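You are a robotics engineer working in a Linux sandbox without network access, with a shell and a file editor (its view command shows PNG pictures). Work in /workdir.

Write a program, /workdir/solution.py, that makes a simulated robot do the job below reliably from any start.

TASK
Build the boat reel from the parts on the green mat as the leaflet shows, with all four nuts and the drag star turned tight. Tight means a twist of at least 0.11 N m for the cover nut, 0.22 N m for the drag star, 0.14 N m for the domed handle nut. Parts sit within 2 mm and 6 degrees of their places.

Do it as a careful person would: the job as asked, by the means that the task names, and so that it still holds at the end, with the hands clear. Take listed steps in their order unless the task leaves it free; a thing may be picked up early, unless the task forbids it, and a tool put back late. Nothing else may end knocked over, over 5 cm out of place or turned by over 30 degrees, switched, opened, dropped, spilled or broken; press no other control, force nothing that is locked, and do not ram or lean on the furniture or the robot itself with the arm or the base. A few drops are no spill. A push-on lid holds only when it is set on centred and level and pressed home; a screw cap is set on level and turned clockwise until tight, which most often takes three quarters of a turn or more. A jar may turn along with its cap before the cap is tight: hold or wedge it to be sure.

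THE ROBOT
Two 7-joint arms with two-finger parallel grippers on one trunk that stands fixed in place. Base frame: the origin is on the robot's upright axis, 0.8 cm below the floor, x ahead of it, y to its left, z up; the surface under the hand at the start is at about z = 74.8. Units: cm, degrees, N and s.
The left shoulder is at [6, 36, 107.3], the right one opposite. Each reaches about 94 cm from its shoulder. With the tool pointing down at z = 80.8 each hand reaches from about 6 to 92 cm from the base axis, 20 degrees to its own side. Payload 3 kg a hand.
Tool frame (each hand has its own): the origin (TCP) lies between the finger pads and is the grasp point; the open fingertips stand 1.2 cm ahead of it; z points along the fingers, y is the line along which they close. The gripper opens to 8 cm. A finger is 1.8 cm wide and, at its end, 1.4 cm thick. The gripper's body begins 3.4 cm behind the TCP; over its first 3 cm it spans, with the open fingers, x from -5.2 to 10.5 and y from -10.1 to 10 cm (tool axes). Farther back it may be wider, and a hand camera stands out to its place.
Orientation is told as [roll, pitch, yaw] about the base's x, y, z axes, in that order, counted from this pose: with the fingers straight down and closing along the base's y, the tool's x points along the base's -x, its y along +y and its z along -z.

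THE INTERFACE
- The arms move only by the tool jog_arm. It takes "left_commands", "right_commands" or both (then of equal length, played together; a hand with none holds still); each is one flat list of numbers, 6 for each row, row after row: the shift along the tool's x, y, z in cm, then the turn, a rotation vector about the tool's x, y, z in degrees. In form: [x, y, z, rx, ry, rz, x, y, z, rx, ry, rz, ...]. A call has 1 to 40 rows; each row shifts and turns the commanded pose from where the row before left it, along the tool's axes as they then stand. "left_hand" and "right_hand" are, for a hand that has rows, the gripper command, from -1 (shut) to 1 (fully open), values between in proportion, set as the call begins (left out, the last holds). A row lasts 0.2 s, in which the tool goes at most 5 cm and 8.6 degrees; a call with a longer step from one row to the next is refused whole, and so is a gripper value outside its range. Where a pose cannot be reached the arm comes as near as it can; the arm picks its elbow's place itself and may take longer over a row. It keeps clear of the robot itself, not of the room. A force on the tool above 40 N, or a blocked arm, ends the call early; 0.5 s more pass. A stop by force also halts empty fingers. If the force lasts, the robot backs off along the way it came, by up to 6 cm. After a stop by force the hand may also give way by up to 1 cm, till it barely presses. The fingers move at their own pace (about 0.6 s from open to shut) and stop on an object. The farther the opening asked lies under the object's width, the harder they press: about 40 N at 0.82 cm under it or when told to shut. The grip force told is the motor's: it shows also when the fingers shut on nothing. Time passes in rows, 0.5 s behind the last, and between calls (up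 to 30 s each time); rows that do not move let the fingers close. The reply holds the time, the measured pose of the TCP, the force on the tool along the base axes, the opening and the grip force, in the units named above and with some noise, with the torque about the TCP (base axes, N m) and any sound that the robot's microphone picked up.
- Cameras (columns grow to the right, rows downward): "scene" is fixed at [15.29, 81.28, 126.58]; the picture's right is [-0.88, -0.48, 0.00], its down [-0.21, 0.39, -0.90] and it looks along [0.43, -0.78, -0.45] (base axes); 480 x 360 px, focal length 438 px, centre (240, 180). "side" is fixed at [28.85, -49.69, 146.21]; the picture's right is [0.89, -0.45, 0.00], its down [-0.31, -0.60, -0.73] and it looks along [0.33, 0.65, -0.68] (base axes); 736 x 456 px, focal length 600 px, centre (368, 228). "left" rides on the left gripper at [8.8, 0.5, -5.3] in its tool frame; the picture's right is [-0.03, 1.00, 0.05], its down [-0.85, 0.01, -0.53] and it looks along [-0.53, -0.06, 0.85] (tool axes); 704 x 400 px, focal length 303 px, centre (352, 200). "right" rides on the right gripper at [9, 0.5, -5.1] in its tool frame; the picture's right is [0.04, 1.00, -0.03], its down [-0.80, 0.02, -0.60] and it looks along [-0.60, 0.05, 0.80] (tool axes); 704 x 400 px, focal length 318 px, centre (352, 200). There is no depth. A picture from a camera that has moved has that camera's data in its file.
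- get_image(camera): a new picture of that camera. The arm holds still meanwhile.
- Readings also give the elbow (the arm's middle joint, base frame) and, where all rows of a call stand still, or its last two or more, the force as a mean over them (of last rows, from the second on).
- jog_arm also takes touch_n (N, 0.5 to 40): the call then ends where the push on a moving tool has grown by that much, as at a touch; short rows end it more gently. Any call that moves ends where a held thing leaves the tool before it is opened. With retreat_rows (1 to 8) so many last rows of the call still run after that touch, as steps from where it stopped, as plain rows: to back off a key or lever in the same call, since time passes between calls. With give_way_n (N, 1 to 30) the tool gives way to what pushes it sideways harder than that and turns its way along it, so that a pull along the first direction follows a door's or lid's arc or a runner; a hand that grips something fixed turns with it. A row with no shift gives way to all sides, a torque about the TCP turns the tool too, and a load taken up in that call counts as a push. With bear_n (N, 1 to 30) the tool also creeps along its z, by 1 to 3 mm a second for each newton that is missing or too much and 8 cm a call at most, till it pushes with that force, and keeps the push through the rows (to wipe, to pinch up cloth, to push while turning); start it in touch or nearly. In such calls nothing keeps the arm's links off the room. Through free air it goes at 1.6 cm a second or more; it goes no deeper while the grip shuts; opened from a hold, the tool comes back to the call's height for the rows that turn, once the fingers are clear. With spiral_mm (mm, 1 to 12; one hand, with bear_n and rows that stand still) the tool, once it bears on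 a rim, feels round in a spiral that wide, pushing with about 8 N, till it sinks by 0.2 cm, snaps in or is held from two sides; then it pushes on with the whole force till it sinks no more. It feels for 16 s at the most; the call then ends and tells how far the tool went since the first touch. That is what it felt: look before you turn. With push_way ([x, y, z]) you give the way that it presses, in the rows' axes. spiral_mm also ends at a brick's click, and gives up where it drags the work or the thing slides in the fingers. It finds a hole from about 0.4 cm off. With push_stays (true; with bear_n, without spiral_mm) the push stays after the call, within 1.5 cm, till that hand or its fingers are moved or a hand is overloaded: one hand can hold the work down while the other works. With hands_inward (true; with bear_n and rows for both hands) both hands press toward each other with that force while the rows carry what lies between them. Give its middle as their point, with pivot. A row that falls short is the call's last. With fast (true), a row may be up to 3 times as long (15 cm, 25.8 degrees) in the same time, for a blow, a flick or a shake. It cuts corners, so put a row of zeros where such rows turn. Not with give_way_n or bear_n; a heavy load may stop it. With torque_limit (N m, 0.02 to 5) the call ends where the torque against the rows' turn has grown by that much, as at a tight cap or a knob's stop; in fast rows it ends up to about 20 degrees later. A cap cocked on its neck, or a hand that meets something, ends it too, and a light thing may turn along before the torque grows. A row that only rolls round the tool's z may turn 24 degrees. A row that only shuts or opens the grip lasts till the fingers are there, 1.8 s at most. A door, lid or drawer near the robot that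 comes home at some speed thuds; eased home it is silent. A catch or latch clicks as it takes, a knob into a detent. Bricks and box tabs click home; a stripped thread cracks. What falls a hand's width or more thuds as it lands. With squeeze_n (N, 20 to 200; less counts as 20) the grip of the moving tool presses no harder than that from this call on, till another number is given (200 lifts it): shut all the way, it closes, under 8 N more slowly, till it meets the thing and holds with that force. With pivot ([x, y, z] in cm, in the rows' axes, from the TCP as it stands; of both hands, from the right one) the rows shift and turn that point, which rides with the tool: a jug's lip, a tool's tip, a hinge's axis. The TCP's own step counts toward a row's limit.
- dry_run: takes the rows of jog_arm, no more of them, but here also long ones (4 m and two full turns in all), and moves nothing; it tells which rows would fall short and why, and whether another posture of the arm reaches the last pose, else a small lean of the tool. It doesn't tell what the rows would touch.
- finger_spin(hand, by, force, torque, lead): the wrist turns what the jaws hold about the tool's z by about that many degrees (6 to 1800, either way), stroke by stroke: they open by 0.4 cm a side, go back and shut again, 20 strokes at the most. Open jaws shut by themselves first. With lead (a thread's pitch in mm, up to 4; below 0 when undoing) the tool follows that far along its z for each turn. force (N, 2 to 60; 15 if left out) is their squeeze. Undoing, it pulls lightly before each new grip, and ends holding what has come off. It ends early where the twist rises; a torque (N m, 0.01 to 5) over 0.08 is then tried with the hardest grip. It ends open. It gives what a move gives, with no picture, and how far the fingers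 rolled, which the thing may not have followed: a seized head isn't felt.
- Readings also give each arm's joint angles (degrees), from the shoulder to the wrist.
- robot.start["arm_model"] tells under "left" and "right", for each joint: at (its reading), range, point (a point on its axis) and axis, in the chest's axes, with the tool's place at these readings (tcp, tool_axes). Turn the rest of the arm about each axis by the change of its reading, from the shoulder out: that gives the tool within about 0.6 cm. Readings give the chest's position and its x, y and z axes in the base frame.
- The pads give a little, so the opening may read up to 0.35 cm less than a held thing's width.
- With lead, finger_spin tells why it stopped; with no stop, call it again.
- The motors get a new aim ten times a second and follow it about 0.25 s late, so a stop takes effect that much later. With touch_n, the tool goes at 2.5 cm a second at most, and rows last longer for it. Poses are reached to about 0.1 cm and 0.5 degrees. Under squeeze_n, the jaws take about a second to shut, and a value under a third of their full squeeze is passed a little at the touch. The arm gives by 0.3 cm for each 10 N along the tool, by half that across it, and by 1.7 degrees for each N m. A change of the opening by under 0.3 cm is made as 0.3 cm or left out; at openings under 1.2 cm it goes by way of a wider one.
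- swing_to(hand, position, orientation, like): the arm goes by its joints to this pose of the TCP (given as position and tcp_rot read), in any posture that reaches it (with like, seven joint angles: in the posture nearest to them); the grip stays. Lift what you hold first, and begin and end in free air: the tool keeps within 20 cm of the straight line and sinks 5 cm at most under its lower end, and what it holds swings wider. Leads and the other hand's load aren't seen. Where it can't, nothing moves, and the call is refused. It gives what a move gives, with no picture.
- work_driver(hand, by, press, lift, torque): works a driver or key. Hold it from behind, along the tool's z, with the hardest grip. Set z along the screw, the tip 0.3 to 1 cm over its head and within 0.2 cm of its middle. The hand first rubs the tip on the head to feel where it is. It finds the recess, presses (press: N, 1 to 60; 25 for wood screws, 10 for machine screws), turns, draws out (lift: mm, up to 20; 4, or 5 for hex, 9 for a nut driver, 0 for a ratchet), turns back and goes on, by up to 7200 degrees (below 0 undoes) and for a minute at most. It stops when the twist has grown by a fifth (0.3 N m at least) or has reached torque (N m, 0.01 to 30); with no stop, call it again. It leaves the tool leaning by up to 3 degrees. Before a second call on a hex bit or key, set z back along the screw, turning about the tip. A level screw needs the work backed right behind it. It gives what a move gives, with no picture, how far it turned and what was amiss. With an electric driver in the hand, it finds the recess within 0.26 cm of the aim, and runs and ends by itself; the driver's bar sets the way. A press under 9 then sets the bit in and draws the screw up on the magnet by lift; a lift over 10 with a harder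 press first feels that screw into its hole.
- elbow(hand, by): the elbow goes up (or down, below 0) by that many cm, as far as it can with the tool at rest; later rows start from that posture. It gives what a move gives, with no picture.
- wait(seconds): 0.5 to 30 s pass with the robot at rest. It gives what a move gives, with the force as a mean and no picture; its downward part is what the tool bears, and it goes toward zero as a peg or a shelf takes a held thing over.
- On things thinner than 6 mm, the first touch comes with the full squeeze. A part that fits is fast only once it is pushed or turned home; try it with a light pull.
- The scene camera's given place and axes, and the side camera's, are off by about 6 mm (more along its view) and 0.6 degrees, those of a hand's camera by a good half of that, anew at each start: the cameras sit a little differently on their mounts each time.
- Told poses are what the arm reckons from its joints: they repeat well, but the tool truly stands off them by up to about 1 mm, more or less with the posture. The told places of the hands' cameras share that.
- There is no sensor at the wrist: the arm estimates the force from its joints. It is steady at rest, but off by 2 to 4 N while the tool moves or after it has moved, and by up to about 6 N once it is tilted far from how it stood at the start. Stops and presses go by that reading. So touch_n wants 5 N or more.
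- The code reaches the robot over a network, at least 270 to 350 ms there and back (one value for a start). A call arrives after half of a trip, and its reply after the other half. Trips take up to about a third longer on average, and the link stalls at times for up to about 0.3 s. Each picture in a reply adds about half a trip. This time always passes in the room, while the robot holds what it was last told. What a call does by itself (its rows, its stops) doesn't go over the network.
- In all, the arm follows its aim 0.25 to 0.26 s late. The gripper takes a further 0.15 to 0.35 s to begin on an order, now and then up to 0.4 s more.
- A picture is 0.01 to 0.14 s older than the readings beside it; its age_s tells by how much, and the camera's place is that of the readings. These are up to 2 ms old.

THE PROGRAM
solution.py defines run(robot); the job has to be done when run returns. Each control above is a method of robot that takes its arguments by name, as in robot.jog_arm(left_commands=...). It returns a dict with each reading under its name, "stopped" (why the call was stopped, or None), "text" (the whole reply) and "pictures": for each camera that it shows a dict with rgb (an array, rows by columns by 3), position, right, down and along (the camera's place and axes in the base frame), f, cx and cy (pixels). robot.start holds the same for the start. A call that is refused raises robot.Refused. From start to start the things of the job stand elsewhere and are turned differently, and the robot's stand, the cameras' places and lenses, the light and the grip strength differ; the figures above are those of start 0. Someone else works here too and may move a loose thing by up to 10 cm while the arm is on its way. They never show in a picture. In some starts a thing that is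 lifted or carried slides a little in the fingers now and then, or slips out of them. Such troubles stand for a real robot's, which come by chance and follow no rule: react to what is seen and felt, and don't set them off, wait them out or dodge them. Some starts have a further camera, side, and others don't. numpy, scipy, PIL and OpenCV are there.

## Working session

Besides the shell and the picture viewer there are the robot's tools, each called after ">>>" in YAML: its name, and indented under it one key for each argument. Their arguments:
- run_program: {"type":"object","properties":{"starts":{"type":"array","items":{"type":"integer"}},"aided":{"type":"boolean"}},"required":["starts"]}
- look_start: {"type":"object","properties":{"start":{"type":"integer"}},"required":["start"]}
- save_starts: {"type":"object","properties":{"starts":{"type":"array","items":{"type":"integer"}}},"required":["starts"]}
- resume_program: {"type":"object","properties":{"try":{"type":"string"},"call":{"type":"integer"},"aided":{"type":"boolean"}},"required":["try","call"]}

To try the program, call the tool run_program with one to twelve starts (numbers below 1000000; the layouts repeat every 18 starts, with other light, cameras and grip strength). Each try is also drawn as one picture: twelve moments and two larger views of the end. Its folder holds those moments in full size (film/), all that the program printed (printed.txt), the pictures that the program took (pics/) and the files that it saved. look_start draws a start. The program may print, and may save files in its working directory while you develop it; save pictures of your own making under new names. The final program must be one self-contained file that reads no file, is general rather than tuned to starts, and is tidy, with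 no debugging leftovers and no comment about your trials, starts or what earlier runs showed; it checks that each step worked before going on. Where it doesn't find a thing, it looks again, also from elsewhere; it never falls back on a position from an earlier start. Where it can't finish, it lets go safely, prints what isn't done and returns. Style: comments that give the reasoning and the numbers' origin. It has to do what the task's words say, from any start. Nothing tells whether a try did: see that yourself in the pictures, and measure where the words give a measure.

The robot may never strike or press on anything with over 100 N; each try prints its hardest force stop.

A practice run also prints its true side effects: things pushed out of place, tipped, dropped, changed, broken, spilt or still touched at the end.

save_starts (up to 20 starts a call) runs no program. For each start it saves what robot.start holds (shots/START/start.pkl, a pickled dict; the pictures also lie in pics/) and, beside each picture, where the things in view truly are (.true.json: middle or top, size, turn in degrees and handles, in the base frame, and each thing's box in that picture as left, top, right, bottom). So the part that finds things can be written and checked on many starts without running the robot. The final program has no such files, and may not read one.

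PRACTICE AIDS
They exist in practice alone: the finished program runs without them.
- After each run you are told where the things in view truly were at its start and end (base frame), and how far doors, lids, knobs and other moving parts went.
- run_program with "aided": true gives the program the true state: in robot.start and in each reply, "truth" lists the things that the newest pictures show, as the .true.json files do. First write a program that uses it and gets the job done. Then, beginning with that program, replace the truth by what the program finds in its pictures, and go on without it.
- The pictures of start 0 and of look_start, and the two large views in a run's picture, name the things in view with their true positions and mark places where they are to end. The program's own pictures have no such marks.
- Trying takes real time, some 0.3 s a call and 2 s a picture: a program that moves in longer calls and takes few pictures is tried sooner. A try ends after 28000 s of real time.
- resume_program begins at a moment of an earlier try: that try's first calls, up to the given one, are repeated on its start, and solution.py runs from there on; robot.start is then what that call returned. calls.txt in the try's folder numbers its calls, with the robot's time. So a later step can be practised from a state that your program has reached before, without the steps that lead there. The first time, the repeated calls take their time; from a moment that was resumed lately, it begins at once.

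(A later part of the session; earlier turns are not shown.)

```bash
cd /workdir; cat src/37_finding.py src/40_arm.py
```

```text
# ---------------------------------------------------------------- finding things on the table

def balance(camera, views, frame):
    """Sets the camera's white from the stand's grey base and the mat round it."""
    base = frame.point([(x, y, 0.52) for x in np.arange(-5, 7, 0.5) for y in (-5.6, 5.6)])
    mat = frame.pose([heading(angle) * r for angle in range(0, 360, 6) for r in (10, 12, 14)])
    camera.white = np.zeros(3)
    grey, green = (np.median(np.vstack([view.tints(view.visible(points, [frame])) for view in views]), axis=0)
                   for points in (base, mat))
    camera.white = np.array([*grey[:2], green[2]])


class Ground:
    """A map of the table: where the bare green mat was seen, how far each place is off the mat, what has
    changed since the first survey, and how high the neighbours' things stand, round the places measured."""
    CELL, HALF = 0.25, 55

    def __init__(self, frame, views):
        self.corner, self.level = frame.pose.p[:2] - self.HALF, frame.pose.p[2]
        self.points = raster([*self.corner, self.level], 2 * self.HALF, self.CELL)
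        self.green = np.zeros(self.points.shape[:2], np.float32)
        self.changed, self.heights, self.measured = np.zeros_like(self.green), np.zeros_like(self.green), []
        self.before = [(view.pose.p, self.shades(view)) for view in views]
        self.update(views)
        mat = np.argwhere((self.room > 0.6) & (norm(self.points - frame.pose.p) < 42))[:, ::-1].astype(np.int32)
        if len(mat) * self.CELL ** 2 < 300:
            raise Failed('the green mat was not found')
        corners = cv2.boxPoints(cv2.minAreaRect(mat))
        self.off_mat = self.outside(corners)
        self.off_side = self.outside(np.vstack([corners, corners - 20 / self.CELL * frame.pose.R[:2, 0]]))

    def outside(self, corners):
        """How far each place lies outside the hull of these cells; below 0 within it."""
        inside = cv2.fillConvexPoly(np.zeros(self.green.shape, np.uint8), cv2.convexHull(np.rint(corners).astype(np.int32)), 1)
        return ((ndimage.distance_transform_edt(1 - inside) - ndimage.distance_transform_edt(inside)) * self.CELL).astype(np.float32)

    def update(self, views):
        """Each place gets the share of the views that see it green; those from straight above count most."""
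        total, green = np.full_like(self.green, 1e-3), self.green * 1e-3
        for view in views:
            weight = view.shows(self.points) * np.exp(-(norm(self.points[..., :2] - view.pose.p[:2]) / 13) ** 2)
            total += weight
            green += weight * (view.unlike(self.points, 'mat') < 3)
        self.green = green / total
        self.room = (ndimage.distance_transform_edt(self.green > 0.4) * self.CELL).astype(np.float32)

    def shades(self, view):
        """The logarithm of each place's brightness, where the view shows it."""
        grey = sample(view.smooth, view.project(self.points)).mean(2)
        return np.where(view.shows(self.points), np.log((grey + 15) / 128), np.nan).astype(np.float16)

    def compare(self, views):
        """Notes where the views differ from the first ones that were taken from the same places."""
        total, changed = np.full_like(self.green, 0.5), np.zeros_like(self.green)
        for view, (eye, before) in itertools.product(views, self.before):
            if norm(view.pose.p - eye) < 2:
                # What has changed alike over 6 cm is the exposure or a shadow.
                now = self.shades(view).astype(np.float32)
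                now -= np.nanmedian(now - before)
                light = cv2.medianBlur(np.clip(128.5 + 200 * np.nan_to_num(now - before), 0, 255).astype(np.uint8), 25)
                now -= (light - 128.0) / 200
                shifts = itertools.product((-1, 0, 1), repeat=2)  # the two may lie a cell apart
                steps = np.array([now - np.roll(before, shift, (0, 1)) for shift in shifts])
                step = np.maximum(steps.min(0), -steps.max(0))
                total += np.isfinite(step)
                changed += step > 0.06
        self.changed = changed / total * (self.off_mat < 25)

    def measure(self, views, middle, known):
        """Enters the heights of what stands off the mat round that place, but for the known bodies."""
        points = surface_points(views, middle)
        x, y = np.clip(np.rint((points[:, :2] - self.corner) / self.CELL).astype(int), 0, len(self.heights) - 1).T
        np.maximum.at(self.heights, (y, x), points[:, 2] - self.level)
        self.heights *= (self.off_mat > 0) & ~ndimage.binary_dilation(self.under(known), iterations=4)
        self.measured.append(middle)

    def clash(self, points):
        """How deep, all told, the points come into the room of half a centimetre round a neighbour's thing."""
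        tops = sample(cv2.dilate(self.heights, np.ones((5, 5))), (points[:, :2] - self.corner) / self.CELL)
        return np.maximum(self.level + tops + 0.5 - points[:, 2], 0)[tops > 1.5].sum()

    def has_changed(self, point):
        return sample(self.changed, ((point + grid(1, 0.25))[:, :2] - self.corner) / self.CELL).mean() > 0.1

    def beyond(self, points):
        """How far the points are outside the mat's edge; below 0 on it."""
        return sample(self.off_mat, (points[..., :2] - self.corner) / self.CELL)

    def beside(self, points):
        """How far the points are beside the mat or behind it, where other things stand. Before it, the table ends."""
        return sample(self.off_side, (points[..., :2] - self.corner) / self.CELL)

    def free(self, points):
        """How far the points are from the nearest place that is not bare mat."""
        return sample(self.room, (points[..., :2] - self.corner) / self.CELL)

    def under(self, bodies):
        """Which places lie under these bodies or right beside them."""
        mask = np.zeros(self.green.shape, np.uint8)
        for body in bodies:
            hull = cv2.convexHull(np.rint((body.skin[:, :2] - self.corner) / self.CELL).astype(np.int32))
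            cv2.fillConvexPoly(mask, hull, 1)
            cv2.polylines(mask, [hull], True, 1, 3)
        return mask > 0

    def spots(self, radius, known, boards):
        """Places where something of about that size, and not a known body, covers the mat, or has
        turned up on a board or off the mat; the likeliest first."""
        covered = (1 - self.green) * np.maximum((self.off_mat < 0) & ~self.under(boards), self.changed) * ~self.under(known)
        width = 0.6 * radius / self.CELL
        blob = cv2.GaussianBlur(covered, (0, 0), width) - 1.5 * cv2.GaussianBlur(covered, (0, 0), 2.5 * width)
        peaks = (blob >= cv2.dilate(blob, np.ones((7, 7)))) & (blob > 0.1)
        return self.points[peaks][np.argsort(-blob[peaks])]


def surface_points(views, middle):
    """Points on whatever stands round that place on the table: along each line of sight of the
    first view, the height at which the other views clearly agree best with it."""
    eye, heights = views[0].pose.p, np.arange(-0.5, 14, 0.25)
    table = raster(middle - (18, 18, 0), 36, 0.12)
    slant = (eye - table) / (eye[2] - middle[2])

    def detail(view, points):
        shade = np.log(sample(view.smooth, view.project(points)) + 15)
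        return shade - cv2.blur(shade, (15, 15))

    first, costs = detail(views[0], table), []
    for points in (table + height * slant for height in heights):
        unlike = [np.where(view.shows(points), cv2.blur(norm(detail(view, points) - first), (7, 7)), np.inf)
                  for view in views[1:]]
        costs.append(np.sort(unlike, 0)[:-1].mean(0))  # one view may be hidden
    costs = np.array(costs)
    best = heights[costs.argmin(0)]
    rival = np.where(abs(heights[:, None, None] - best) > 2, costs, np.inf).min(0)
    sure = (costs.min(0) < 0.78 * rival) & (costs[0] < np.inf) & views[0].shows(table)
    best = ndimage.percentile_filter(best * sure, 20, 5)
    points = (table + best[..., None] * slant)[best > 1.5]
    return points[KDTree(points).query_ball_point(points, 0.7, return_length=True) >= 12]  # lone ones are chance


def raised_points(views, ground):
    """Marks that stand above the table beside the mat, each placed by two views."""
    sift, found, points = cv2.SIFT_create(600), [], [np.zeros((0, 3))]
    for view in views:
        keys, looks = sift.detectAndCompute(cv2.cvtColor(view.rgb, cv2.COLOR_RGB2GRAY), view.clear)
        if len(keys) > 2:
            found.append((view.pose.p, view.rays([key.pt for key in keys]), looks))
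    for (a, rays_a, looks_a), (b, rays_b, looks_b) in itertools.combinations(found, 2):
        pairs = [(m.queryIdx, m.trainIdx) for m, second in cv2.BFMatcher().knnMatch(looks_a, looks_b, k=2)
                 if m.distance < 0.75 * second.distance]
        if pairs:
            u, v = rays_a[[i for i, _ in pairs]], rays_b[[j for _, j in pairs]]
            across = np.cross(u, v)
            depth = (np.cross(b - a, v) * across).sum(1) / np.maximum(norm(across), 1e-6) ** 2
            meet = (norm(across) > 0.15) & (abs(unit(across) @ (b - a)) < 0.3) & (depth > 8) & (depth < 60)
            points.append((a + u * depth[:, None])[meet])
    points = np.unique(np.round(np.vstack(points), 1), axis=0)
    return points[(points[:, 2] > ground.level + 1.5) & (ground.beyond(points) > 0)]


def find_leaflets(views, ground):
    """The leaflets are printed boards, 42 by 31 cm, that lean back by 31 degrees: planes through many marks."""
    points, boards = raised_points(views, ground), []
    while len(points) >= 15:
        planes = []
        for yaw in range(-45, 46):
            axes = about_z(yaw) @ turn([0, 31, 0])
            depths = np.sort(points @ axes[:, 0])
            counts = np.searchsorted(depths, depths + 0.6) - np.arange(len(depths))
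            planes.append((counts.max(), yaw, depths[counts.argmax()] + 0.3, axes))
        count, _, depth, axes = max(planes)
        if count < 15:
            break
        local = points @ axes
        low, high = np.percentile(local[abs(local[:, 0] - depth) < 0.3], [2, 98], axis=0)
        foot = axes @ (depth, 0, (ground.level - depth * axes[2, 0]) / axes[2, 2])
        margin = max(5, 42 - (high - low)[1])  # what was not seen of it may be at either end
        board = Body(Shape([Block((0, low[1] - margin, 0), (3, high[1] + margin, 33))]), Pose(foot, axes))
        edge = board.point(spaced((0, low[1], 0), (0, high[1], 0), 1))
        if ground.beyond(edge).min() > -1.5 and min((high - low)[1:]) > 5:
            boards.append(board)
        points = points[abs(local[:, 0] - depth) > 2]
    return boards


def nearest_views(views, points, others, most=3):
    """The nearest views that show nearly all of the points."""
    views = sorted(views, key=lambda view: norm(view.pose.p - points[0]))
    return list(itertools.islice((view for view in views if len(view.visible(points, others)) > 0.7 * len(points)), most))


def find_boards(views, frame, a, b):
    """The board whose pegs are at these two places, as a list of one; empty if there is none."""
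    origin = [*(a + b)[:2] / 2, frame.pose.p[2]]
    views = nearest_views(views, np.array([origin, a, b]), [frame]) or views
    boards = [refine(Body(BOARD, Pose(origin, about_z(azimuth(way))), frame.scale), views, [frame], spin=3, reaches=(5, 3, 2))
              for way in (a - b, b - a)]
    debug('boards', [round(match(board, views, [frame]), 2) for board in boards])  #DBG
    return [board for board in boards if match(board, views, [frame]) > 0.5]


def side_match(body, view, others):
    """Seen from the side, the rims alone would fit any straight edge; so here the edges along the part's
    axis count as much as those across it."""
    uv, normal = view.trace(body, body.edges(view, others))
    across = abs(normal @ unit(view.project(body.point(UP)) - view.project(body.pose.p))) > 0.7
    scores = view.agreement(uv, normal, 1.0)
    return np.mean([scores[some].sum() / (some.sum() + 2) for some in (across, ~across)])


def ribbed(kind, body, view):
    """Near 1 if fine ribs run along the part's axis on the side that faces the camera; near 0 on a plain face."""
    (radius, low, high), eye = kind.ribs, body.local(view.pose.p)
    side = body.point([[heading(azimuth(eye) + angle) * radius + z * UP for angle in range(-48, 49, 4)]
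                       for z in np.linspace(low + 0.15, high - 0.15, 7)])
    ripple = np.tanh(np.diff(sample(view.rgb, view.project(side)).mean(2), 2, axis=1) / 6)
    return (ripple.mean(0) ** 2).mean() / ((ripple ** 2).mean() + 0.1) * view.shows(side).mean()


def likeness(kind, body, views, others):
    """How well the body's edges and colour fit: about 0.8 where the part is, under 0.4 elsewhere."""
    sideways = 30 < body.pose.tilt < 150
    edges = np.mean([side_match(body, view, others) for view in views]) if sideways else match(body, views, others)
    if kind.ribs and 80 < body.pose.tilt < 100:  # the ribs blur its rims
        edges += 0.4 * np.mean([ribbed(kind, body, view) for view in views]) - 0.05
    if body.shape is kind.fallen:  # its sides are darker than its top, and mirror the mat; the bearing's are steel
        colour = 'gold' if kind.colour == 'gold' else 'steel'
        unlike = np.concatenate([view.unlike(view.visible(body.skin, others), colour, [2, 2, 9]) for view in views])
    else:
        unlike = np.concatenate([view.unlike(view.visible(body.point(kind.paint), [body, *others]), kind.colour)
                                 for view in views])
    off_colour = np.percentile(unlike, 35) if len(unlike) > 5 else 0
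    sharpness = 0.7 if kind is RATCHET else 1.0  # its teeth are too fine for the pixels
    return edges / sharpness - np.clip(0.08 * (off_colour - 2.5), 0, 0.5)


def evidence(kind, body, views, others):
    """How much of the pictures' edges the part explains in this pose, less what it wrongly foretells. Unlike
    the likeness, this tells whether a nut stands on its foot or on its head."""
    whole, total = Body(kind.fallen, body.pose, body.scale), 0.0
    for view in views:
        own = refine(whole, [view], others, reaches=(1.5,))
        total += (view.agreement(*view.trace(own, own.edges(view, others)), 0.6) - 0.25).sum()
        if kind.ribs and 80 < body.pose.tilt < 100:
            total += 30 * ribbed(kind, own, view)
    return total


def toothed(body, view):
    """Near 1 if 14 teeth show round the top's rim: this tells the pinion from the sleeve and the nuts."""
    rim = body.point([heading(angle) * 0.79 + body.shape.bound.z1 * UP for angle in np.arange(112) * 360 / 112])
    waves = abs(np.fft.rfft(view.tints(rim)[:, 2])) ** 2
    return waves[14] / waves[8:21].sum()


def fitted(kind, body, views, others, rise, lean, **options):
    """Fits a loose part to the views. A small one on its side has one tilt to rest at, and can only swivel."""
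    if body.shape is kind.fallen and body.pose.tilt < 150 and kind.small:
        return refine(body, views, others, rise, swivel=10, **options)
    return refine(body, views, others, rise, lean, kind.spin, **options)


def examined(kind, body, views, others, lean):
    """(likeness, body) after a fit to the views."""
    body = fitted(kind, body, views, others, 0.3, lean)
    # Each posture of the arm puts its view up to a millimetre off.
    alone = [refine(body, [view], others, reaches=(2, 1.5)) for view in views]
    score = np.mean([likeness(kind, own, [view], others) - max(0, norm(own.pose.p - body.pose.p) - 0.1)
                     for own, view in zip(alone, views)]) - 0.1 * (len(views) < 2)
    if kind in (PINION, SLEEVE, NUT) and body.shape is kind.shape:
        teeth = max(toothed(own, view) for own, view in zip(alone, views))
        score -= np.clip((0.5 - teeth) * (1 if kind is PINION else -1), 0, 0.3)
    return score, body


def level_finds(kind, feet, plans, frame, others):
    """(likeness, body) for the places where the part may stand level, its foot at one of these heights."""
    scale, seeds, finds = frame.scale, [], []
    for plan, foot in itertools.product(plans, feet):
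        for score, mark in plan.circles(frame.pose.p[2] + (foot + kind.mark[2]) * scale, np.array(kind.radii) * scale, 0.2):
            if np.percentile(plan.view.unlike(mark + (kind.paint - kind.mark) * scale, kind.colour), 35) < 4:
                seeds.append((score, mark))
    seeds.sort(key=lambda seed: -seed[0])
    turns = kind.turns() + [R @ about_z(180) for R in kind.turns() if kind is HANDLE]
    while seeds and len(finds) < 14:
        mark = seeds[0][1]
        seeds = [seed for seed in seeds if norm(seed[1] - mark) > 0.7]
        views = nearest_views([plan.view for plan in plans], mark + (kind.paint - kind.mark) * scale, [frame])
        if views:
            bodies = [Body(kind.shape, Pose(mark - R @ kind.mark * scale, R), scale) for R in turns]
            finds.append(examined(kind, scan(bodies, views, grid(0.3, 0.1))[1], views, others, 3))
            if finds[-1][0] > 0.6:  # the seeds for other heights of the same thing lie close by
                seeds = [seed for seed in seeds if norm(seed[1] - mark) > 1.5]
    return finds


def resting(kind, shape, tilts, spot, scale):
    """The part at these tilts, turned every way, with its lowest point at the spot's height."""
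    bodies = []
    for tilt in tilts:
        ways = np.linspace(0, 360, int(1 + (24 + 4 * kind.radius) * math.sin(math.radians(tilt))), endpoint=False)
        for way, spin in itertools.product(ways, kind.turns(min(30, (kind.period or 6) / 6, 70 / kind.radius))):
            body = Body(shape, Pose(R=about_z(way) @ turn([tilt, 0, 0]) @ spin), scale)
            if not 80 < tilt < 100 or abs(body.pose.R[2, 0]) < 0.01:  # on its side, the handle lies along the table
                bodies.append(body.at(body.pose.moved(spot - (*body.middle[:2], body.skin[:, 2].min()))))
    return bodies


def tilted_finds(kind, spot, views, frame, others, thorough=False):
    """(likeness, body) of the part near the spot: standing or leaning, and in each of its fallen poses. A thorough
    search also tries the poses in between, in which a wide part may be propped up by something."""
    views, finds = nearest_views(views, spot + grid(1, 1, [1]), [frame, *others], 4), []
    poses = [(kind.shape, [0] if kind.small else (0, 20, 40))] + [(kind.fallen, [tilt]) for tilt in kind.falls]
    if thorough and kind.falls and not kind.small:
        poses += [(kind.fallen, tilts) for tilts in [(140, 160, 180)] + [(60, 75), (105, 120)] * (not kind.flat)]
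    for shape, tilts in poses if views else ():
        reach, lean = 0.7 + 0.5 * kind.radius, 0 if kind.small else 10
        bodies = resting(kind, kind.striped if kind.ribs and tilts == [90] else shape, tilts, spot, frame.scale)
        pose = scan(bodies, views, grid(reach, reach / 9, (0, 0.5, 1.1)), others, 1.5)[1].pose
        body = scan([Body(shape, pose, frame.scale)], views, grid(0.45, 0.07), others)[1]
        rough = [fitted(kind, body, views, others, 0.3, lean, reaches=(5, 4))]
        if kind in (SPOOL, NUT, CAP) and 50 < tilts[0] < 130:  # on their sides, these look much the same from both ends
            rough.append(rough[0].at(rough[0].pose * about(kind.waist * frame.scale * UP, [180, 0, 0])))
        finds += [examined(kind, body, views, others, lean) for body in rough]
    return finds


# ---------------------------------------------------------------- one arm

DOWN = np.diag([-1.0, 1.0, -1.0])  # tool axes at roll = pitch = yaw = 0
STILL = [0.0] * 6
# Lengths from robot.start["arm_model"]: shoulder to elbow, elbow to wrist, and from the wrist
# to the TCP along and across the tool; the forearm's roll axis is 12.1 degrees off its length.
UPPER_ARM, FOREARM, WRIST_ALONG, WRIST_ACROSS, FOREARM_SKEW = 32.66, 39.28, 20.7, 8.8, 12.1


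def tool_axes(yaw, tilt=0.0):
    """Fingers down, turned by yaw, then tilted about the closing line toward the camera's side."""
    return about_z(yaw) @ DOWN @ turn([0, tilt, 0])


class Arm:
    """Moves one arm to poses in the base frame and keeps its latest readings."""

    def __init__(self, robot, name):
        self.robot, self.name, self.side = robot, name, 1 if name == 'left' else -1
        self.shoulder = np.add(robot.start['chest position'], robot.start['arm_model'][name]['point'][0])
        self.roll_range = robot.start['arm_model'][name]['range'][6]
        self.read(robot.start)
        self.aim = self.pose  # the commanded pose, from which jog_arm counts
        picture = robot.start['pictures'].get(name) or self.picture()
        self.camera = Camera(self.pose.inverse() * told_pose(picture))
        self.load = None  # the held part's body, in the tool frame
        self.frame = None  # the reel's frame as this arm's camera places it

    def read(self, reply):
        def own(key):
            return np.array(reply[f'{self.name}_{key}'], float)

        R = Rotation.from_euler('xyz', own('tcp_rot'), degrees=True).as_matrix() @ DOWN
        self.pose, self.force, self.torque = Pose(own('position'), R), own('force'), own('ft_torque')
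        self.opening, self.grip_force = float(own('gripper_width')), float(own('grip_force'))
        self.joints, self.elbow = own('joint angles'), own('elbow')
        return reply

    def picture(self):
        return self.robot.get_image(camera=self.name)['pictures'][self.name]

    def look(self):
        return View(self.picture(), self.camera, self.opening)

    def posture(self, tool):
        """With the elbow up: the wrist's place, its bend (joint 6) and its roll (joint 7)."""
        z, forearm = tool.R[:, 2], unit((tool.p - self.shoulder) * (1, 1, 0))
        for _ in range(5):
            out = unit(forearm - z * (forearm @ z))
            wrist = tool.p - WRIST_ALONG * z - WRIST_ACROSS * out
            reach, line = norm(wrist - self.shoulder), unit(wrist - self.shoulder)
            cosine = (reach ** 2 + FOREARM ** 2 - UPPER_ARM ** 2) / (2 * reach * FOREARM)
            dip = math.acos(np.clip(cosine, -1, 1)) + math.radians(FOREARM_SKEW)
            forearm = unit(forearm + 3 * (line * math.cos(dip) - unit(UP - line * line[2]) * math.sin(dip)))
        bend = math.degrees(math.acos(np.clip(forearm @ z, -1, 1))) * np.sign(np.cross(z, out) @ np.cross(line, UP))
        roll = -self.side * math.degrees(math.atan2(out @ tool.R[:, 1], -out @ tool.R[:, 0]))
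        middle = np.mean(self.roll_range)
        return wrist, bend, middle + wrap(roll - middle)

    def spare(self, tool):
        """How far the pose keeps off the arm's limits: 0 just within them, 1 at ease."""
        wrist, bend, roll = self.posture(tool)
        return min(UPPER_ARM + FOREARM - 0.5 - norm(wrist - self.shoulder), (norm((wrist - self.shoulder)[:2]) - 21) / 2,
                   (bend - 6) / 4, 166 - bend, (roll - self.roll_range[0] - 6) / 6, (self.roll_range[1] - 6 - roll) / 6)

    def strain(self, tool):
        """A cost that grows toward the arm's limits."""
        spare = self.spare(tool)
        return 1.5 / spare if spare > 0.1 else np.inf

    def between(self, a, b, step=4.0, twist=7.5):
        """Poses from a (not included) to b, rolling the way round that joint 7 allows."""
        lean = rotvec_of(swing(a.R[:, 2], b.R[:, 2]))
        expected = (self.side * (self.posture(a)[2] - self.posture(b)[2])
                    + azimuth(a.p - self.shoulder) - azimuth(b.p - self.shoulder))
        roll = expected + wrap(rotvec_of((turn(lean) @ a.R).T @ b.R)[2] - expected)
        n = max(1, math.ceil(max(norm(b.p - a.p) / step, math.hypot(norm(lean), roll) / twist)))
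        return [Pose(a.p + (b.p - a.p) * t, turn(lean * t) @ a.R @ about_z(roll * t))
                for t in np.arange(1, n + 1) / n]

    def jog(self, rows, opening=None, **options):
        if opening is not None:
            options[self.name + '_hand'] = float(np.clip(opening / 4 - 1, -1, 1))
        options[self.name + '_commands'] = [float(x) for row in rows for x in row]
        return self.read(self.robot.jog_arm(**options))

    def follow(self, poses, rest=0, **options):
        """Runs through the poses, then rests for some rows. False if it stopped or fell short."""
        poses = list(poses) + [poses[-1]] * rest
        for first in range(0, len(poses), 40):
            rows = []
            for pose in poses[first:first + 40]:
                # jog_arm keeps two decimals; what a row loses by that is made up in the next.
                step = self.aim.inverse() * pose
                rows.append(np.round([*step.p, *rotvec_of(step.R)], 2))
                self.aim = self.aim * Pose(rows[-1][:3], turn(rows[-1][3:]))
            reply = self.jog(rows, **options)
            miss = self.aim.inverse() * self.pose
            if reply['stopped'] or 'out of reach' in reply['text'] or norm(miss.p) > 1.2:
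                self.aim = self.pose
                if 'left the tool' in reply['text']:
                    self.jog([STILL] * 3)  # once the fingers stand, their opening tells
                    self.check_load()
                return False
        return True

    def go(self, goal, step=4.0, **options):
        return self.follow(self.between(self.aim, goal, step), **options)

    def shift(self, way, step=4.0, **options):
        return self.go(self.aim.moved(way), step, **options)

    def corrected(self, goal):
        """The aim for a goal, allowing for how far friction leaves the tool behind its aim."""
        return Pose(self.aim.p + goal.p - self.pose.p, goal.R @ self.pose.R.T @ self.aim.R)

    def steer(self, goal, step=1.0, **options):
        return self.go(self.corrected(goal), step, **options)

    def grip(self, opening):
        """Sets the opening and waits till the fingers stand."""
        self.jog([STILL] * 3, opening=opening)
        for _ in range(5):
            before = self.opening
            if abs(before - opening) < 0.1 or (opening == 0 and self.grip_force > 20):
                break
            self.jog([STILL] * 2)
            if abs(self.opening - before) < 0.03:
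                break

    def spiral(self, force, width):
        """Lets the arm feel round for the hole under the held part, and push it in with that force."""
        self.jog([STILL] * 5, bear_n=force, spiral_mm=10 * width, push_way=[float(x) for x in -UP @ self.aim.R])
        self.aim = self.pose

    def spin(self, angle, twist):
        """Lets the wrist turn what the fingers hold; True if that twist stopped it. It tells so only if given a lead."""
        reply = self.read(self.robot.finger_spin(hand=self.name, by=angle, force=60, torque=twist, lead=0.1))
        self.aim = self.pose
        return 'rose to the torque' in reply['text']

    def check_load(self, width=0.6):
        """The fingers close when they lose a part; on the reel only as far as the post or shaft that it was on."""
        if self.load and self.opening < width - 0.3:
            self.load = None
            raise Lost('it slipped out of the fingers')

    def lift_elbow(self):
        """The elbow drifts sideways as the arm works; poses repeat best with it on top."""
        across = unit(np.cross(UP, self.posture(self.pose)[0] - self.shoulder))
        if abs((self.elbow - self.shoulder) @ across) > 7:
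            try:
                self.read(self.robot.elbow(hand=self.name, by=15))
            except self.robot.Refused:
                pass
```

```bash
cd /workdir; cat src/50_bench.py src/60_parts.py
```

```text
# ---------------------------------------------------------------- the bench

REEL = 5.2  # the radius of the reel's plates


class Bench:
    """What is known to stand on the table, and moves that keep clear of it."""

    def __init__(self, robot):
        self.robot = robot
        self.arms = [Arm(robot, 'left'), Arm(robot, 'right')]
        self.active = None
        self.frame = None
        self.ground = None
        self.wide_views = []  # the pictures in which the frame was first looked for
        self.first_views = []  # the pictures that the cameras were calibrated from
        self.leaflets = []
        self.boards = []
        self.parts = kit()
        self.fallen = set()  # the kinds of which a part has slipped from the fingers
        self.misses = []  # places where a part was thought to be, and was not
        self.move = None  # the Move under way

    @property
    def level(self):
        return self.frame.pose.p[2]

    @property
    def deck(self):
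        """The height of the reel's topmost wide face, in the frame's axes; at first that is the side plate."""
        return max([2.3] + [p.seat[2] + p.kind.mark[2] for p in self.parts if p.done and p.kind.radii[0] > 3])

    def other(self, arm):
        return self.arms[arm is self.arms[0]]

    def bodies(self, but=()):
        return [self.frame, *self.leaflets, *(p.body for p in self.parts if p.body and p not in but)]

    def gap(self, points, but=()):
        """The least distance from the points to anything known on the table."""
        return min(body.gap(points) for body in self.bodies(but) + self.boards)

    def wrist_gap(self, arm, tool):
        """The room round the arm's last link, and under the wrist, which comes low when the hand points away from
        the robot. That is taken for a slab, 10 cm thick and 22 cm wide, that reaches 12 cm back from joint 6."""
        wrist = arm.posture(tool)[0]
        ahead = unit(wrist - arm.shoulder)
        aside = unit(np.cross(UP, ahead))
        points = np.vstack([body.skin for body in self.bodies() if body not in self.leaflets])
        flange = min(solid.distance(tool.inverse()(points[points[:, 2] > self.level + 2.5])).min() for solid in FLANGE)
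        points = (points - wrist) @ np.array([ahead, aside, np.cross(ahead, aside)]).T
        slab = min(norm(points - np.clip(points, (-12, -6, 0), (0, 6, 0))).min(), wrist[2] - self.level - BOARD.bound.z1) - 5
        return min(flange + 0.5, slab)

    def is_free(self, arm, tool, margin):
        """Whether the hand can pass this pose at speed."""
        points = tool(np.vstack([HOUSING[::3], finger_points(arm.opening)[::4], *([arm.load.skin] if arm.load else [])]))
        if self.ground:
            # A loose part may have been moved anywhere on the mat. Beside it stand the neighbours' things.
            beside = self.ground.beside(points)
            loose = max([BOARD.bound.z1] + [p.kind.height * p.body.scale for p in self.parts if p.body and not p.done])
            floor = np.where(beside > 1, np.minimum(11 + beside, 24), loose)
            for part in self.parts if arm.load is None else ():
                if part.body is None and part.kind in self.fallen and not part.kind.small:  # it may jut out from the reel
                    near = norm(self.frame.local(points)[:, :2]) < REEL + part.kind.radius
                    floor = np.maximum(floor, near * (part.entry + part.kind.height - 1))
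        else:
            # Nothing on the mat is taller than the frame; the leaflet leans away from 16 cm behind that.
            floor = np.clip((self.frame.local(points)[:, 0] - 16) / math.tan(math.radians(31)), 11.5, 27)
        return ((points[:, 2] - floor).min() > self.level + margin
                and self.gap(points) > margin and self.wrist_gap(arm, tool) > margin)

    def route(self, arm, goal):
        """The lowest free way to the goal: straight, or up, across and down."""
        start, stops = arm.aim, []
        # A part that slips comes to less harm the lower and gentler it is carried, so it is raised only near its goal.
        for rise, share in itertools.product(np.arange(0, goal.p[2] - start.p[2] - 2) if arm.load else (), (1, 0.6, 0.4, 0.2)):
            low = Pose(start.p + share * (goal.p - start.p) * (1, 1, 0) + rise * UP, goal.R)
            if self.is_free(arm, low, 1.6):
                stops.append([start, start.moved(rise * UP), low, low.moved((goal.p - low.p) * UP), goal])
        stops.append([start, goal])
        for z in np.arange(min(start.p[2], goal.p[2]) + 2, self.level + 36, 2.0):
            stops.append([start] + [end.moved(UP * (z - end.p[2])) for end in (start, goal) if z > end.p[2]] + [goal])
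        # Where the way would stretch or fold the arm too far, pass a pose in mid reach.
        way = unit(unit((start.p - arm.shoulder) * (1, 1, 0)) + unit((goal.p - arm.shoulder) * (1, 1, 0)))
        roll = (arm.posture(start)[2] + arm.posture(goal)[2]) / 2
        for height, rise, fall in itertools.product((17, 28), (0, 5, 10, 20), (0, 5, 10, 20)):
            middle = Pose([*(arm.shoulder + 55 * way)[:2], self.level + height], tool_axes(azimuth(way) + arm.side * roll))
            stops.append([start, start.moved(rise * UP), middle, goal.moved(fall * UP), goal])
        for corners in stops:
            legs = [arm.between(a, b, 2.0 if arm.load else 4.0) for a, b in zip(corners, corners[1:])]
            if not all(arm.spare(pose) > min(0, arm.spare(start) - 0.1) for leg in legs for pose in leg):
                continue
            # Straight up from the start and down to the goal was checked when these were chosen.
            across = [pose for a, b in zip(corners, corners[1:]) if norm((a.p - b.p)[:2]) + norm(a.R - b.R).sum() > 0.01
                      for pose in [a] + arm.between(a, b, 2.0)]
            if all(self.is_free(arm, pose, 1.6) for pose in across):
                return [pose for leg in legs for pose in leg + leg[-1:]]
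        return None

    def travel(self, arm, goal):
        for _ in range(3):
            poses = self.route(arm, goal)
            if poses is None:
                break
            arrived = arm.follow(poses, rest=1)
            arm.check_load()
            arm.lift_elbow()
            if arrived:
                return
        raise Failed(f'the {arm.name} hand found no way')

    def park(self, arm):
        way = arm.side * 35
        self.travel(arm, Pose([*(arm.shoulder + 42 * heading(way))[:2], self.level + 34], tool_axes(way)))

    def use(self, arm):
        """Parks the other arm out to its own side, and calibrates this one's camera at first use."""
        if arm is not self.active:
            self.park(self.other(arm))
            self.active = arm
        if arm.frame is None:
            self.calibrate(arm)
        for part in self.parts:
            if part.done:
                part.body = part.body.at(arm.frame.pose * self.frame.pose.inverse() * part.body.pose)
        self.frame = arm.frame

    def locate_frame(self):
        """Looks from where the hands start, and if need be from high above the table's middle."""
        level = 74.0  # the surface's told height is 74.8, give or take a centimetre or two
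        self.wide_views = [arm.look() for arm in self.arms]
        found = [find_frame(view, level) for view in self.wide_views]
        for x, arm in itertools.product((58, 46, 68), self.arms):
            if max(score for score, _ in found) > 0.5:
                break
            arm.go(Pose((x, 18 * arm.side, level + 36), tool_axes(0, 20)), rest=1)
            self.wide_views.append(arm.look())
            found.append(find_frame(self.wide_views[-1], level))
        score, frame = max(found, key=lambda f: f[0])
        if score < 0.5:
            raise Failed('the frame was not found')
        self.frame = frame

    def overhead(self, arm, eyes):
        """Tool poses, all turned alike, that put the camera at these places looking down, or as
        much nearer to the shoulder, or higher, as the reach and the things on the table demand."""
        way, now = azimuth(eyes[0] - arm.shoulder), arm.posture(arm.aim)[2]
        rolls = sorted((-180, -135, -90, -45, 0, 45, 90), key=lambda roll: abs(roll - now) + roll % 180)
        shifts = [0 * UP] + [far * off for far in range(2, 24, 2) for off in (-heading(way), UP - heading(way) / 2)]
        for shift, tilt, roll in itertools.product(shifts, (32, 22, 10), rolls):
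            axes = tool_axes(way + arm.side * roll, tilt)
            poses = [Pose(eye + shift - axes @ arm.camera.mount.p, axes) for eye in eyes]
            if all(arm.spare(pose) > 1 and self.is_free(arm, pose, 2.0) for pose in poses) and self.route(arm, poses[0]):
                return poses
        return []

    def calibrate(self, arm):
        """Takes pictures of the frame from five places, each with another opening of the fingers."""
        ahead = unit((self.frame.pose.p - arm.shoulder) * (1, 1, 0))
        axes = np.array([ahead, np.cross(UP, ahead), UP])
        eyes = self.frame.pose.p + np.array([(0, 0, 36), (-2, 10, 27), (4, 0, 26), (-2, -10, 27), (-5, 0, 24)]) @ axes
        views = []
        for pose, opening in zip(self.overhead(arm, eyes), (0.5, 2.0, 4.0, 6.0, 8.0)):
            self.travel(arm, pose)
            arm.grip(opening)
            views.append(arm.look())
        if not views:
            raise Failed(f'the {arm.name} camera cannot be brought over the frame')
        self.frame = arm.frame = calibrated(arm.camera, views, self.frame)
        balance(arm.camera, views, arm.frame)
        self.first_views += views

    def look_down(self, eyes):
        """Pictures from above these places, each taken by the arm whose shoulder is nearer."""
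        views = []
        for arm in sorted(self.arms, key=lambda arm: arm is not self.active):
            for eye in eyes:
                if arm is min(self.arms, key=lambda arm: norm(eye - arm.shoulder)):
                    self.use(arm)
                    for pose in self.overhead(arm, [eye]):
                        self.travel(arm, pose)
                        views.append(arm.look())
        return views

    def look_beside(self, body):
        """If the hand will overhang a neighbour's place at this body, measures what stands there."""
        aside = self.frame.pose.R[:, 1] * np.sign(self.frame.local(body.middle)[1])
        spot = np.array([*body.middle[:2], self.level]) + 4 * aside
        if self.ground.beside(spot) < 1 or any(norm(spot - old) < 6 for old in self.ground.measured):
            return
        arm, views = min(self.arms, key=lambda arm: norm(spot - arm.shoulder)), []
        self.use(arm)
        eye = spot + 36 * UP
        for pose in self.overhead(arm, [eye] + [eye + 4.5 * heading(way) for way in (45, 135, 225, 315)]):
            self.travel(arm, pose)
            if not views:
                arm.grip(1.5)  # thus the fingers hide least
            views.append(arm.look())
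        if views:
            self.ground.measure(views, spot, [part.body for part in self.parts if part.body] + self.boards)

    def survey(self):
        """Pictures of the whole mat, from a ring of places round the frame."""
        self.use(self.active or self.arms[0])
        ring = [(10, 0), (10, 22), (-3, 22), (-16, 22), (-16, 0), (-16, -22), (-3, -22), (10, -22)]
        views = self.look_down([self.frame.pose([x, y, 26]) for x, y in ring])
        if self.other(self.active).frame is None:
            self.use(self.other(self.active))
        return views


# ---------------------------------------------------------------- the parts and their places

SEAT_YAWS = {BRIDGE: [0], COVER: [0], HANDLE: [-90, 90]}  # the handle's slot fits the flats of the shaft
SEATED = 0.3  # heights are known to about 0.15 cm, and what could stop a part short is at least 0.4 cm higher


class Part:
    """One part of the kit. seat: its place in the frame's axes. entry: the height in those axes at
    which its foot first meets what guides it."""

    def __init__(self, kind, at, z, entry, thread=None):
        self.kind, self.seat, self.entry, self.thread = kind, np.array([*at, z]), entry, thread
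        self.body = None  # where it is; None while that is not known, or while it is held
        self.inspected = None  # the body as a close look last showed it
        self.last_seen = None
        self.searches = 0  # how often it has been searched for in vain
        self.margin = 0.12  # the room that the hand's model has to keep at it
        self.blocked = []  # tool poses that met something unknown on the way down to it
        self.done = False

    def release(self, tips):
        """The height to which the hand lowers it. Over the drive shaft the palm would meet the shaft's tip
        with the fingertips at 10.4, so a ring is let go well down the shaft and slides the rest."""
        if self.thread:
            return self.thread.start
        return max(self.seat[2], 10.95 - tips) if tuple(self.seat[:2]) == SHAFT else self.seat[2]

    def come_nearer(self):
        """Lets the hand, which comes down by feel, come nearer to other things."""
        self.margin = max(self.margin - 0.15, -0.2)

    def out_of_reach(self):
        """Has it looked for anew, and tried with less room."""
        if self.body:
            self.body, self.last_seen = None, self.body.pose.p
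            self.come_nearer()

    def pose_on(self, frame, yaw, z):
        return Pose(frame.point([*self.seat[:2], z]), frame.pose.R @ about_z(yaw))

    def seated(self, frame, yaw):
        return Body(self.kind.shape, self.pose_on(frame, yaw, self.seat[2]), frame.scale)


class Thread:
    """start: height at which it takes. pitch in cm. torque: the twist that counts as tight, in N m."""

    def __init__(self, start, pitch, torque):
        self.start, self.pitch, self.torque = start, pitch, torque


def kit():
    """The parts in the leaflet's order. Each seat's height is the sum of what lies under it."""
    middle, post_tips, shaft_tip = (0, 0), 11.5, 15.0
    return [Part(BEARING, middle, 2.35, 2.72), Part(SPOOL, middle, 2.55, 3.35), Part(BRIDGE, middle, 7.6, post_tips),
            Part(RATCHET, SHAFT, 8.0, shaft_tip), Part(PINION, middle, 8.0, 9.65), Part(GEAR, SHAFT, 8.4, shaft_tip),
            Part(DISC, SHAFT, 9.4, shaft_tip), Part(PLATE, SHAFT, 9.6, shaft_tip), Part(COVER, middle, 8.0, shaft_tip),
            *(Part(NUT, post, 10.6, post_tips, Thread(11.1, 0.08, 0.11)) for post in POSTS),
            Part(SLEEVE, SHAFT, 10.5, shaft_tip), Part(STAR, SHAFT, 12.2, shaft_tip, Thread(12.65, 0.1, 0.22)),
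            Part(HANDLE, SHAFT, 13.4, shaft_tip), Part(CAP, SHAFT, 14.0, shaft_tip, Thread(14.5, 0.08, 0.14))]


def levelled(body):
    """A fitted lean of a few degrees is noise."""
    axis = body.pose.R[:, 2]
    return body if 10 < body.pose.tilt < 170 else body.at(Pose(body.pose.p, swing(axis, np.sign(axis[2]) * UP) @ body.pose.R))


def place_under(bench, body):
    """The place from which the search for a part's pose looks 1.1 cm up: the table, unless it lies on the reel."""
    foot = body.skin[:, 2].min()
    return np.array([*body.middle[:2], bench.level if foot < bench.level + 2.1 else foot - 0.5])


def floating(bench, body):
    """Up to 0.3 for a fit that rests neither on the table nor on the reel, which makes it less likely."""
    foot, on_reel = body.skin[:, 2].min(), norm(bench.frame.local(body.middle)[:2]) < REEL
    return np.clip(abs(foot - bench.level - on_reel * bench.deck * bench.frame.scale) - 0.25, 0, 0.3)


def is_new(bench, part, point):
    """Whether a thing seen at that point can be the part. What has lain off the mat all along is a neighbour's."""
    return ((bench.ground.beyond(point) < (2 if part.kind in bench.fallen else 9) or bench.ground.has_changed(point))
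            and all(body.gap(point[None]) > 0.05 and norm((body.middle - point)[:2]) > 0.7 for body in bench.bodies([part])))


def ranked(bench, part, finds):
    """The (likeness, body) that can be the part, the likeliest first: those on the mat, as the neighbours' kits have
    parts that look much the same, and not where it has been looked for in vain."""
    finds = [(score - 0.1 * sum(norm((body.middle - miss)[:2]) < 1.5 for miss in bench.misses), body)
             for score, body in finds if is_new(bench, part, body.middle)]
    return sorted(finds, key=lambda find: 0.02 * np.clip(bench.ground.beyond(find[1].middle), 0, 9) - find[0])


def find_parts(bench, views, least=0.5):
    """Looks in the views for each part whose place is not known. Returns the doubtful finds of each kind."""
    plans = [Plan(view, bench.level + 1.2, view.pose.p, 22, 0.09) for view in views]

    def missing():
        return {part.kind: part for part in bench.parts[::-1] if part.body is None}

    def standing(kind):
        # The two flat rings come on pegs 2 cm high; a small part may lie on something 1 cm thick.
        feet = [0, 1, 2] if kind in (RATCHET, DISC) else [0, 1] if kind.radius < 3 else [0.1]
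        return level_finds(kind, feet + [bench.deck] * (kind in bench.fallen), plans, bench.frame, bench.bodies())

    def accept(finds, least):
        while True:
            best = [(score - 0.02 * np.clip(bench.ground.beyond(body.middle), 0, 9), part, body) for kind, part in missing().items()
                    for score, body in ranked(bench, part, finds.get(kind, [])) if score > least]
            if not best:
                return
            score, part, body = max(best, key=lambda find: find[0])
            debug('found', part.kind, score, body)  #DBG
            part.body = levelled(body)

    accept({kind: standing(kind) for kind in missing() if kind not in bench.fallen}, 0.6)
    doubtful = {}
    for kind, part in missing().items():  # what is left may be half hidden, lean on something, or have fallen over
        finds = ranked(bench, part, standing(kind))
        spots = [place_under(bench, body) for _, body in finds[:2 if kind.radius > 2 else 4]]
        spots += [spot for spot in bench.ground.spots(kind.radius, bench.bodies(), bench.boards)
                  if all(norm(spot - old) > 0.7 for old in spots)][:3 if kind.radius > 2 else 5]
        for spot in spots:
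            finds += tilted_finds(kind, spot, views, bench.frame, bench.bodies())
        debug('candidates', kind, finds)  #DBG
        doubtful[kind] = [(score - 0.3 * floating(bench, body), body) for score, body in finds]
    accept(doubtful, least)
    return doubtful


def take_stock(bench):
    """Maps the table and finds all loose parts afresh. Returns the doubtful finds."""
    views = bench.survey()
    if bench.ground is None:
        bench.ground = Ground(bench.frame, views + bench.first_views)
        seen = views + bench.first_views + bench.wide_views
        eyes = [bench.frame.pose([14, y, 34]) for y in (12, 4, -4, -12)]
        bench.leaflets = find_leaflets(seen, bench.ground) or find_leaflets(seen + bench.look_down(eyes), bench.ground)
        views += bench.first_views[1::7]  # two of them show what stands close to the frame
        bench.first_views = bench.wide_views = []
    else:
        bench.ground.update(views)
        bench.ground.compare(views)
    for part in bench.parts:
        if not part.done:
            part.body = None
    doubtful = find_parts(bench, views)
    rings = [part.body for part in bench.parts if part.kind in (RATCHET, DISC)]
    if all(rings) and not bench.boards:
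        bench.boards = find_boards(views, bench.frame, *(ring.pose.p for ring in rings))
    return doubtful


def over_place(bench, part, frame, views):
    """Fits the part on its seat or above it. Returns its likeness, its height over the seat and its body."""
    kind, others = part.kind, bench.bodies([part])
    seated = [part.seated(frame, yaw) for yaw in SEAT_YAWS.get(kind, range(0, kind.period or 1, 3))]
    body = scan(seated, views, np.outer(np.arange(-0.2, part.entry - part.seat[2], 0.05), UP), others)[1]
    body = refine(body, views, others, lean=3, spin=kind.spin)
    found = likeness(kind, body, views, others), frame.local(body.pose.p)[2] - part.seat[2], body
    debug('placed', part, views, found)  #DBG
    return found


def round_the_reel(bench):
    """Pictures of the reel from three sides."""
    return bench.look_down([bench.frame.point([0, 0, 27]) + 8 * heading(way) for way in (70, 180, 290)])


def at_its_place(bench, part, views):
    """The best of over_place in each of the views."""
    riders = [p.body for p in bench.parts if p.done]
    found = [over_place(bench, part, refine(bench.frame, [view], spin=1, riders=riders), [view]) for view in views]
    return max(found, key=lambda f: f[0], default=(0.0, 0.0, None))


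def look_round(bench, spot, height):
    return bench.look_down([spot + height * UP + 7 * heading(way) for way in (60, 180, 300)])


def inspect(bench, part, spot):
    """Looks for the part at one spot, from close by and from three sides. Only such pictures tell it for sure
    from other things, and whether it stands on its foot or on its head."""
    kind, others, finds = part.kind, bench.bodies([part]), []
    views = look_round(bench, spot, min(13.5 + 2.7 * kind.radius, 24))
    searches = [(spot, False)] + [(spot, True)] * (not kind.small)
    if kind is HANDLE and bench.ground.beyond(spot) > -2:  # it may be hooked over the table's edge
        searches.append((spot - 2.2 * UP, True))
    for place, thorough in searches:
        if all(score < 0.55 for _, score, _ in finds):
            for score, body in tilted_finds(kind, place, views, bench.frame, others, thorough):
                weight = max(score, 0) ** 0.3 * (0.95 if body.pose.tilt > 10 else 1) * (1 - 0.4 * floating(bench, body))
                finds.append((weight * evidence(kind, body, views, others), score, body))
    debug('lies', kind, views, finds)  #DBG
    if finds:
        _, score, body = max(finds, key=lambda find: find[0])
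        sure = score > 0.48 - 0.04 * part.searches and is_new(bench, part, body.middle)
        part.body = part.inspected = levelled(body) if sure else None
    if part.body is None:
        bench.misses.append(spot)


def look_nearby(bench, part):
    if part.last_seen is None:
        return []
    views = look_round(bench, np.array([*part.last_seen[:2], bench.level]), 23)
    bench.ground.update(views)
    return find_parts(bench, views, 0.6).get(part.kind, [])


def look_on_reel(bench, part):
    """It may have fallen right into its place, on top of the reel, or on the stand's base."""
    if part.kind not in bench.fallen:
        return []
    views, finds = round_the_reel(bench), []
    score, rise, body = at_its_place(bench, part, views)
    if score > (0.58 if part.kind is PLATE else 0.45):  # the drag disc under the plate's place has much its size
        part.body = part.inspected = body
        part.done = rise < SEATED and not part.thread
    elif part.searches or part.last_seen is None or norm(bench.frame.local(part.last_seen)[:2]) < 10:
        for spot in grid(6.5, 1.25 + part.kind.radius):
            spot = bench.frame.point(spot + UP * (bench.deck if norm(spot) < REEL else 0.3))
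            finds += tilted_finds(part.kind, spot, views, bench.frame, bench.bodies())
    debug('candidates', part.kind, finds)  #DBG
    return finds


def look_all_over(bench, part):
    return take_stock(bench).get(part.kind, [])


def search_for(bench, part):
    """Looks for a part round the place where it was last seen, on the reel, over the whole mat, and
    at last wherever something unknown lies."""
    for look, least in ((look_nearby, 0.4), (look_on_reel, 0.35), (look_all_over, 0.25)):
        finds = look(bench, part)
        spots = [place_under(bench, body) for score, body in ranked(bench, part, finds) if score > least][:3]
        if look is look_all_over:
            unknown = list(bench.ground.spots(part.kind.radius, bench.bodies(), bench.boards))
            spots += unknown[:2 + part.searches]
        for i, spot in enumerate(spots):
            if part.body is None and all(norm(spot - other) > 0.7 + 0.5 * part.kind.radius for other in spots[:i]):
                inspect(bench, part, spot)
        if part.body:
            return
    part.searches += 1
    raise Failed('it was not found')
```

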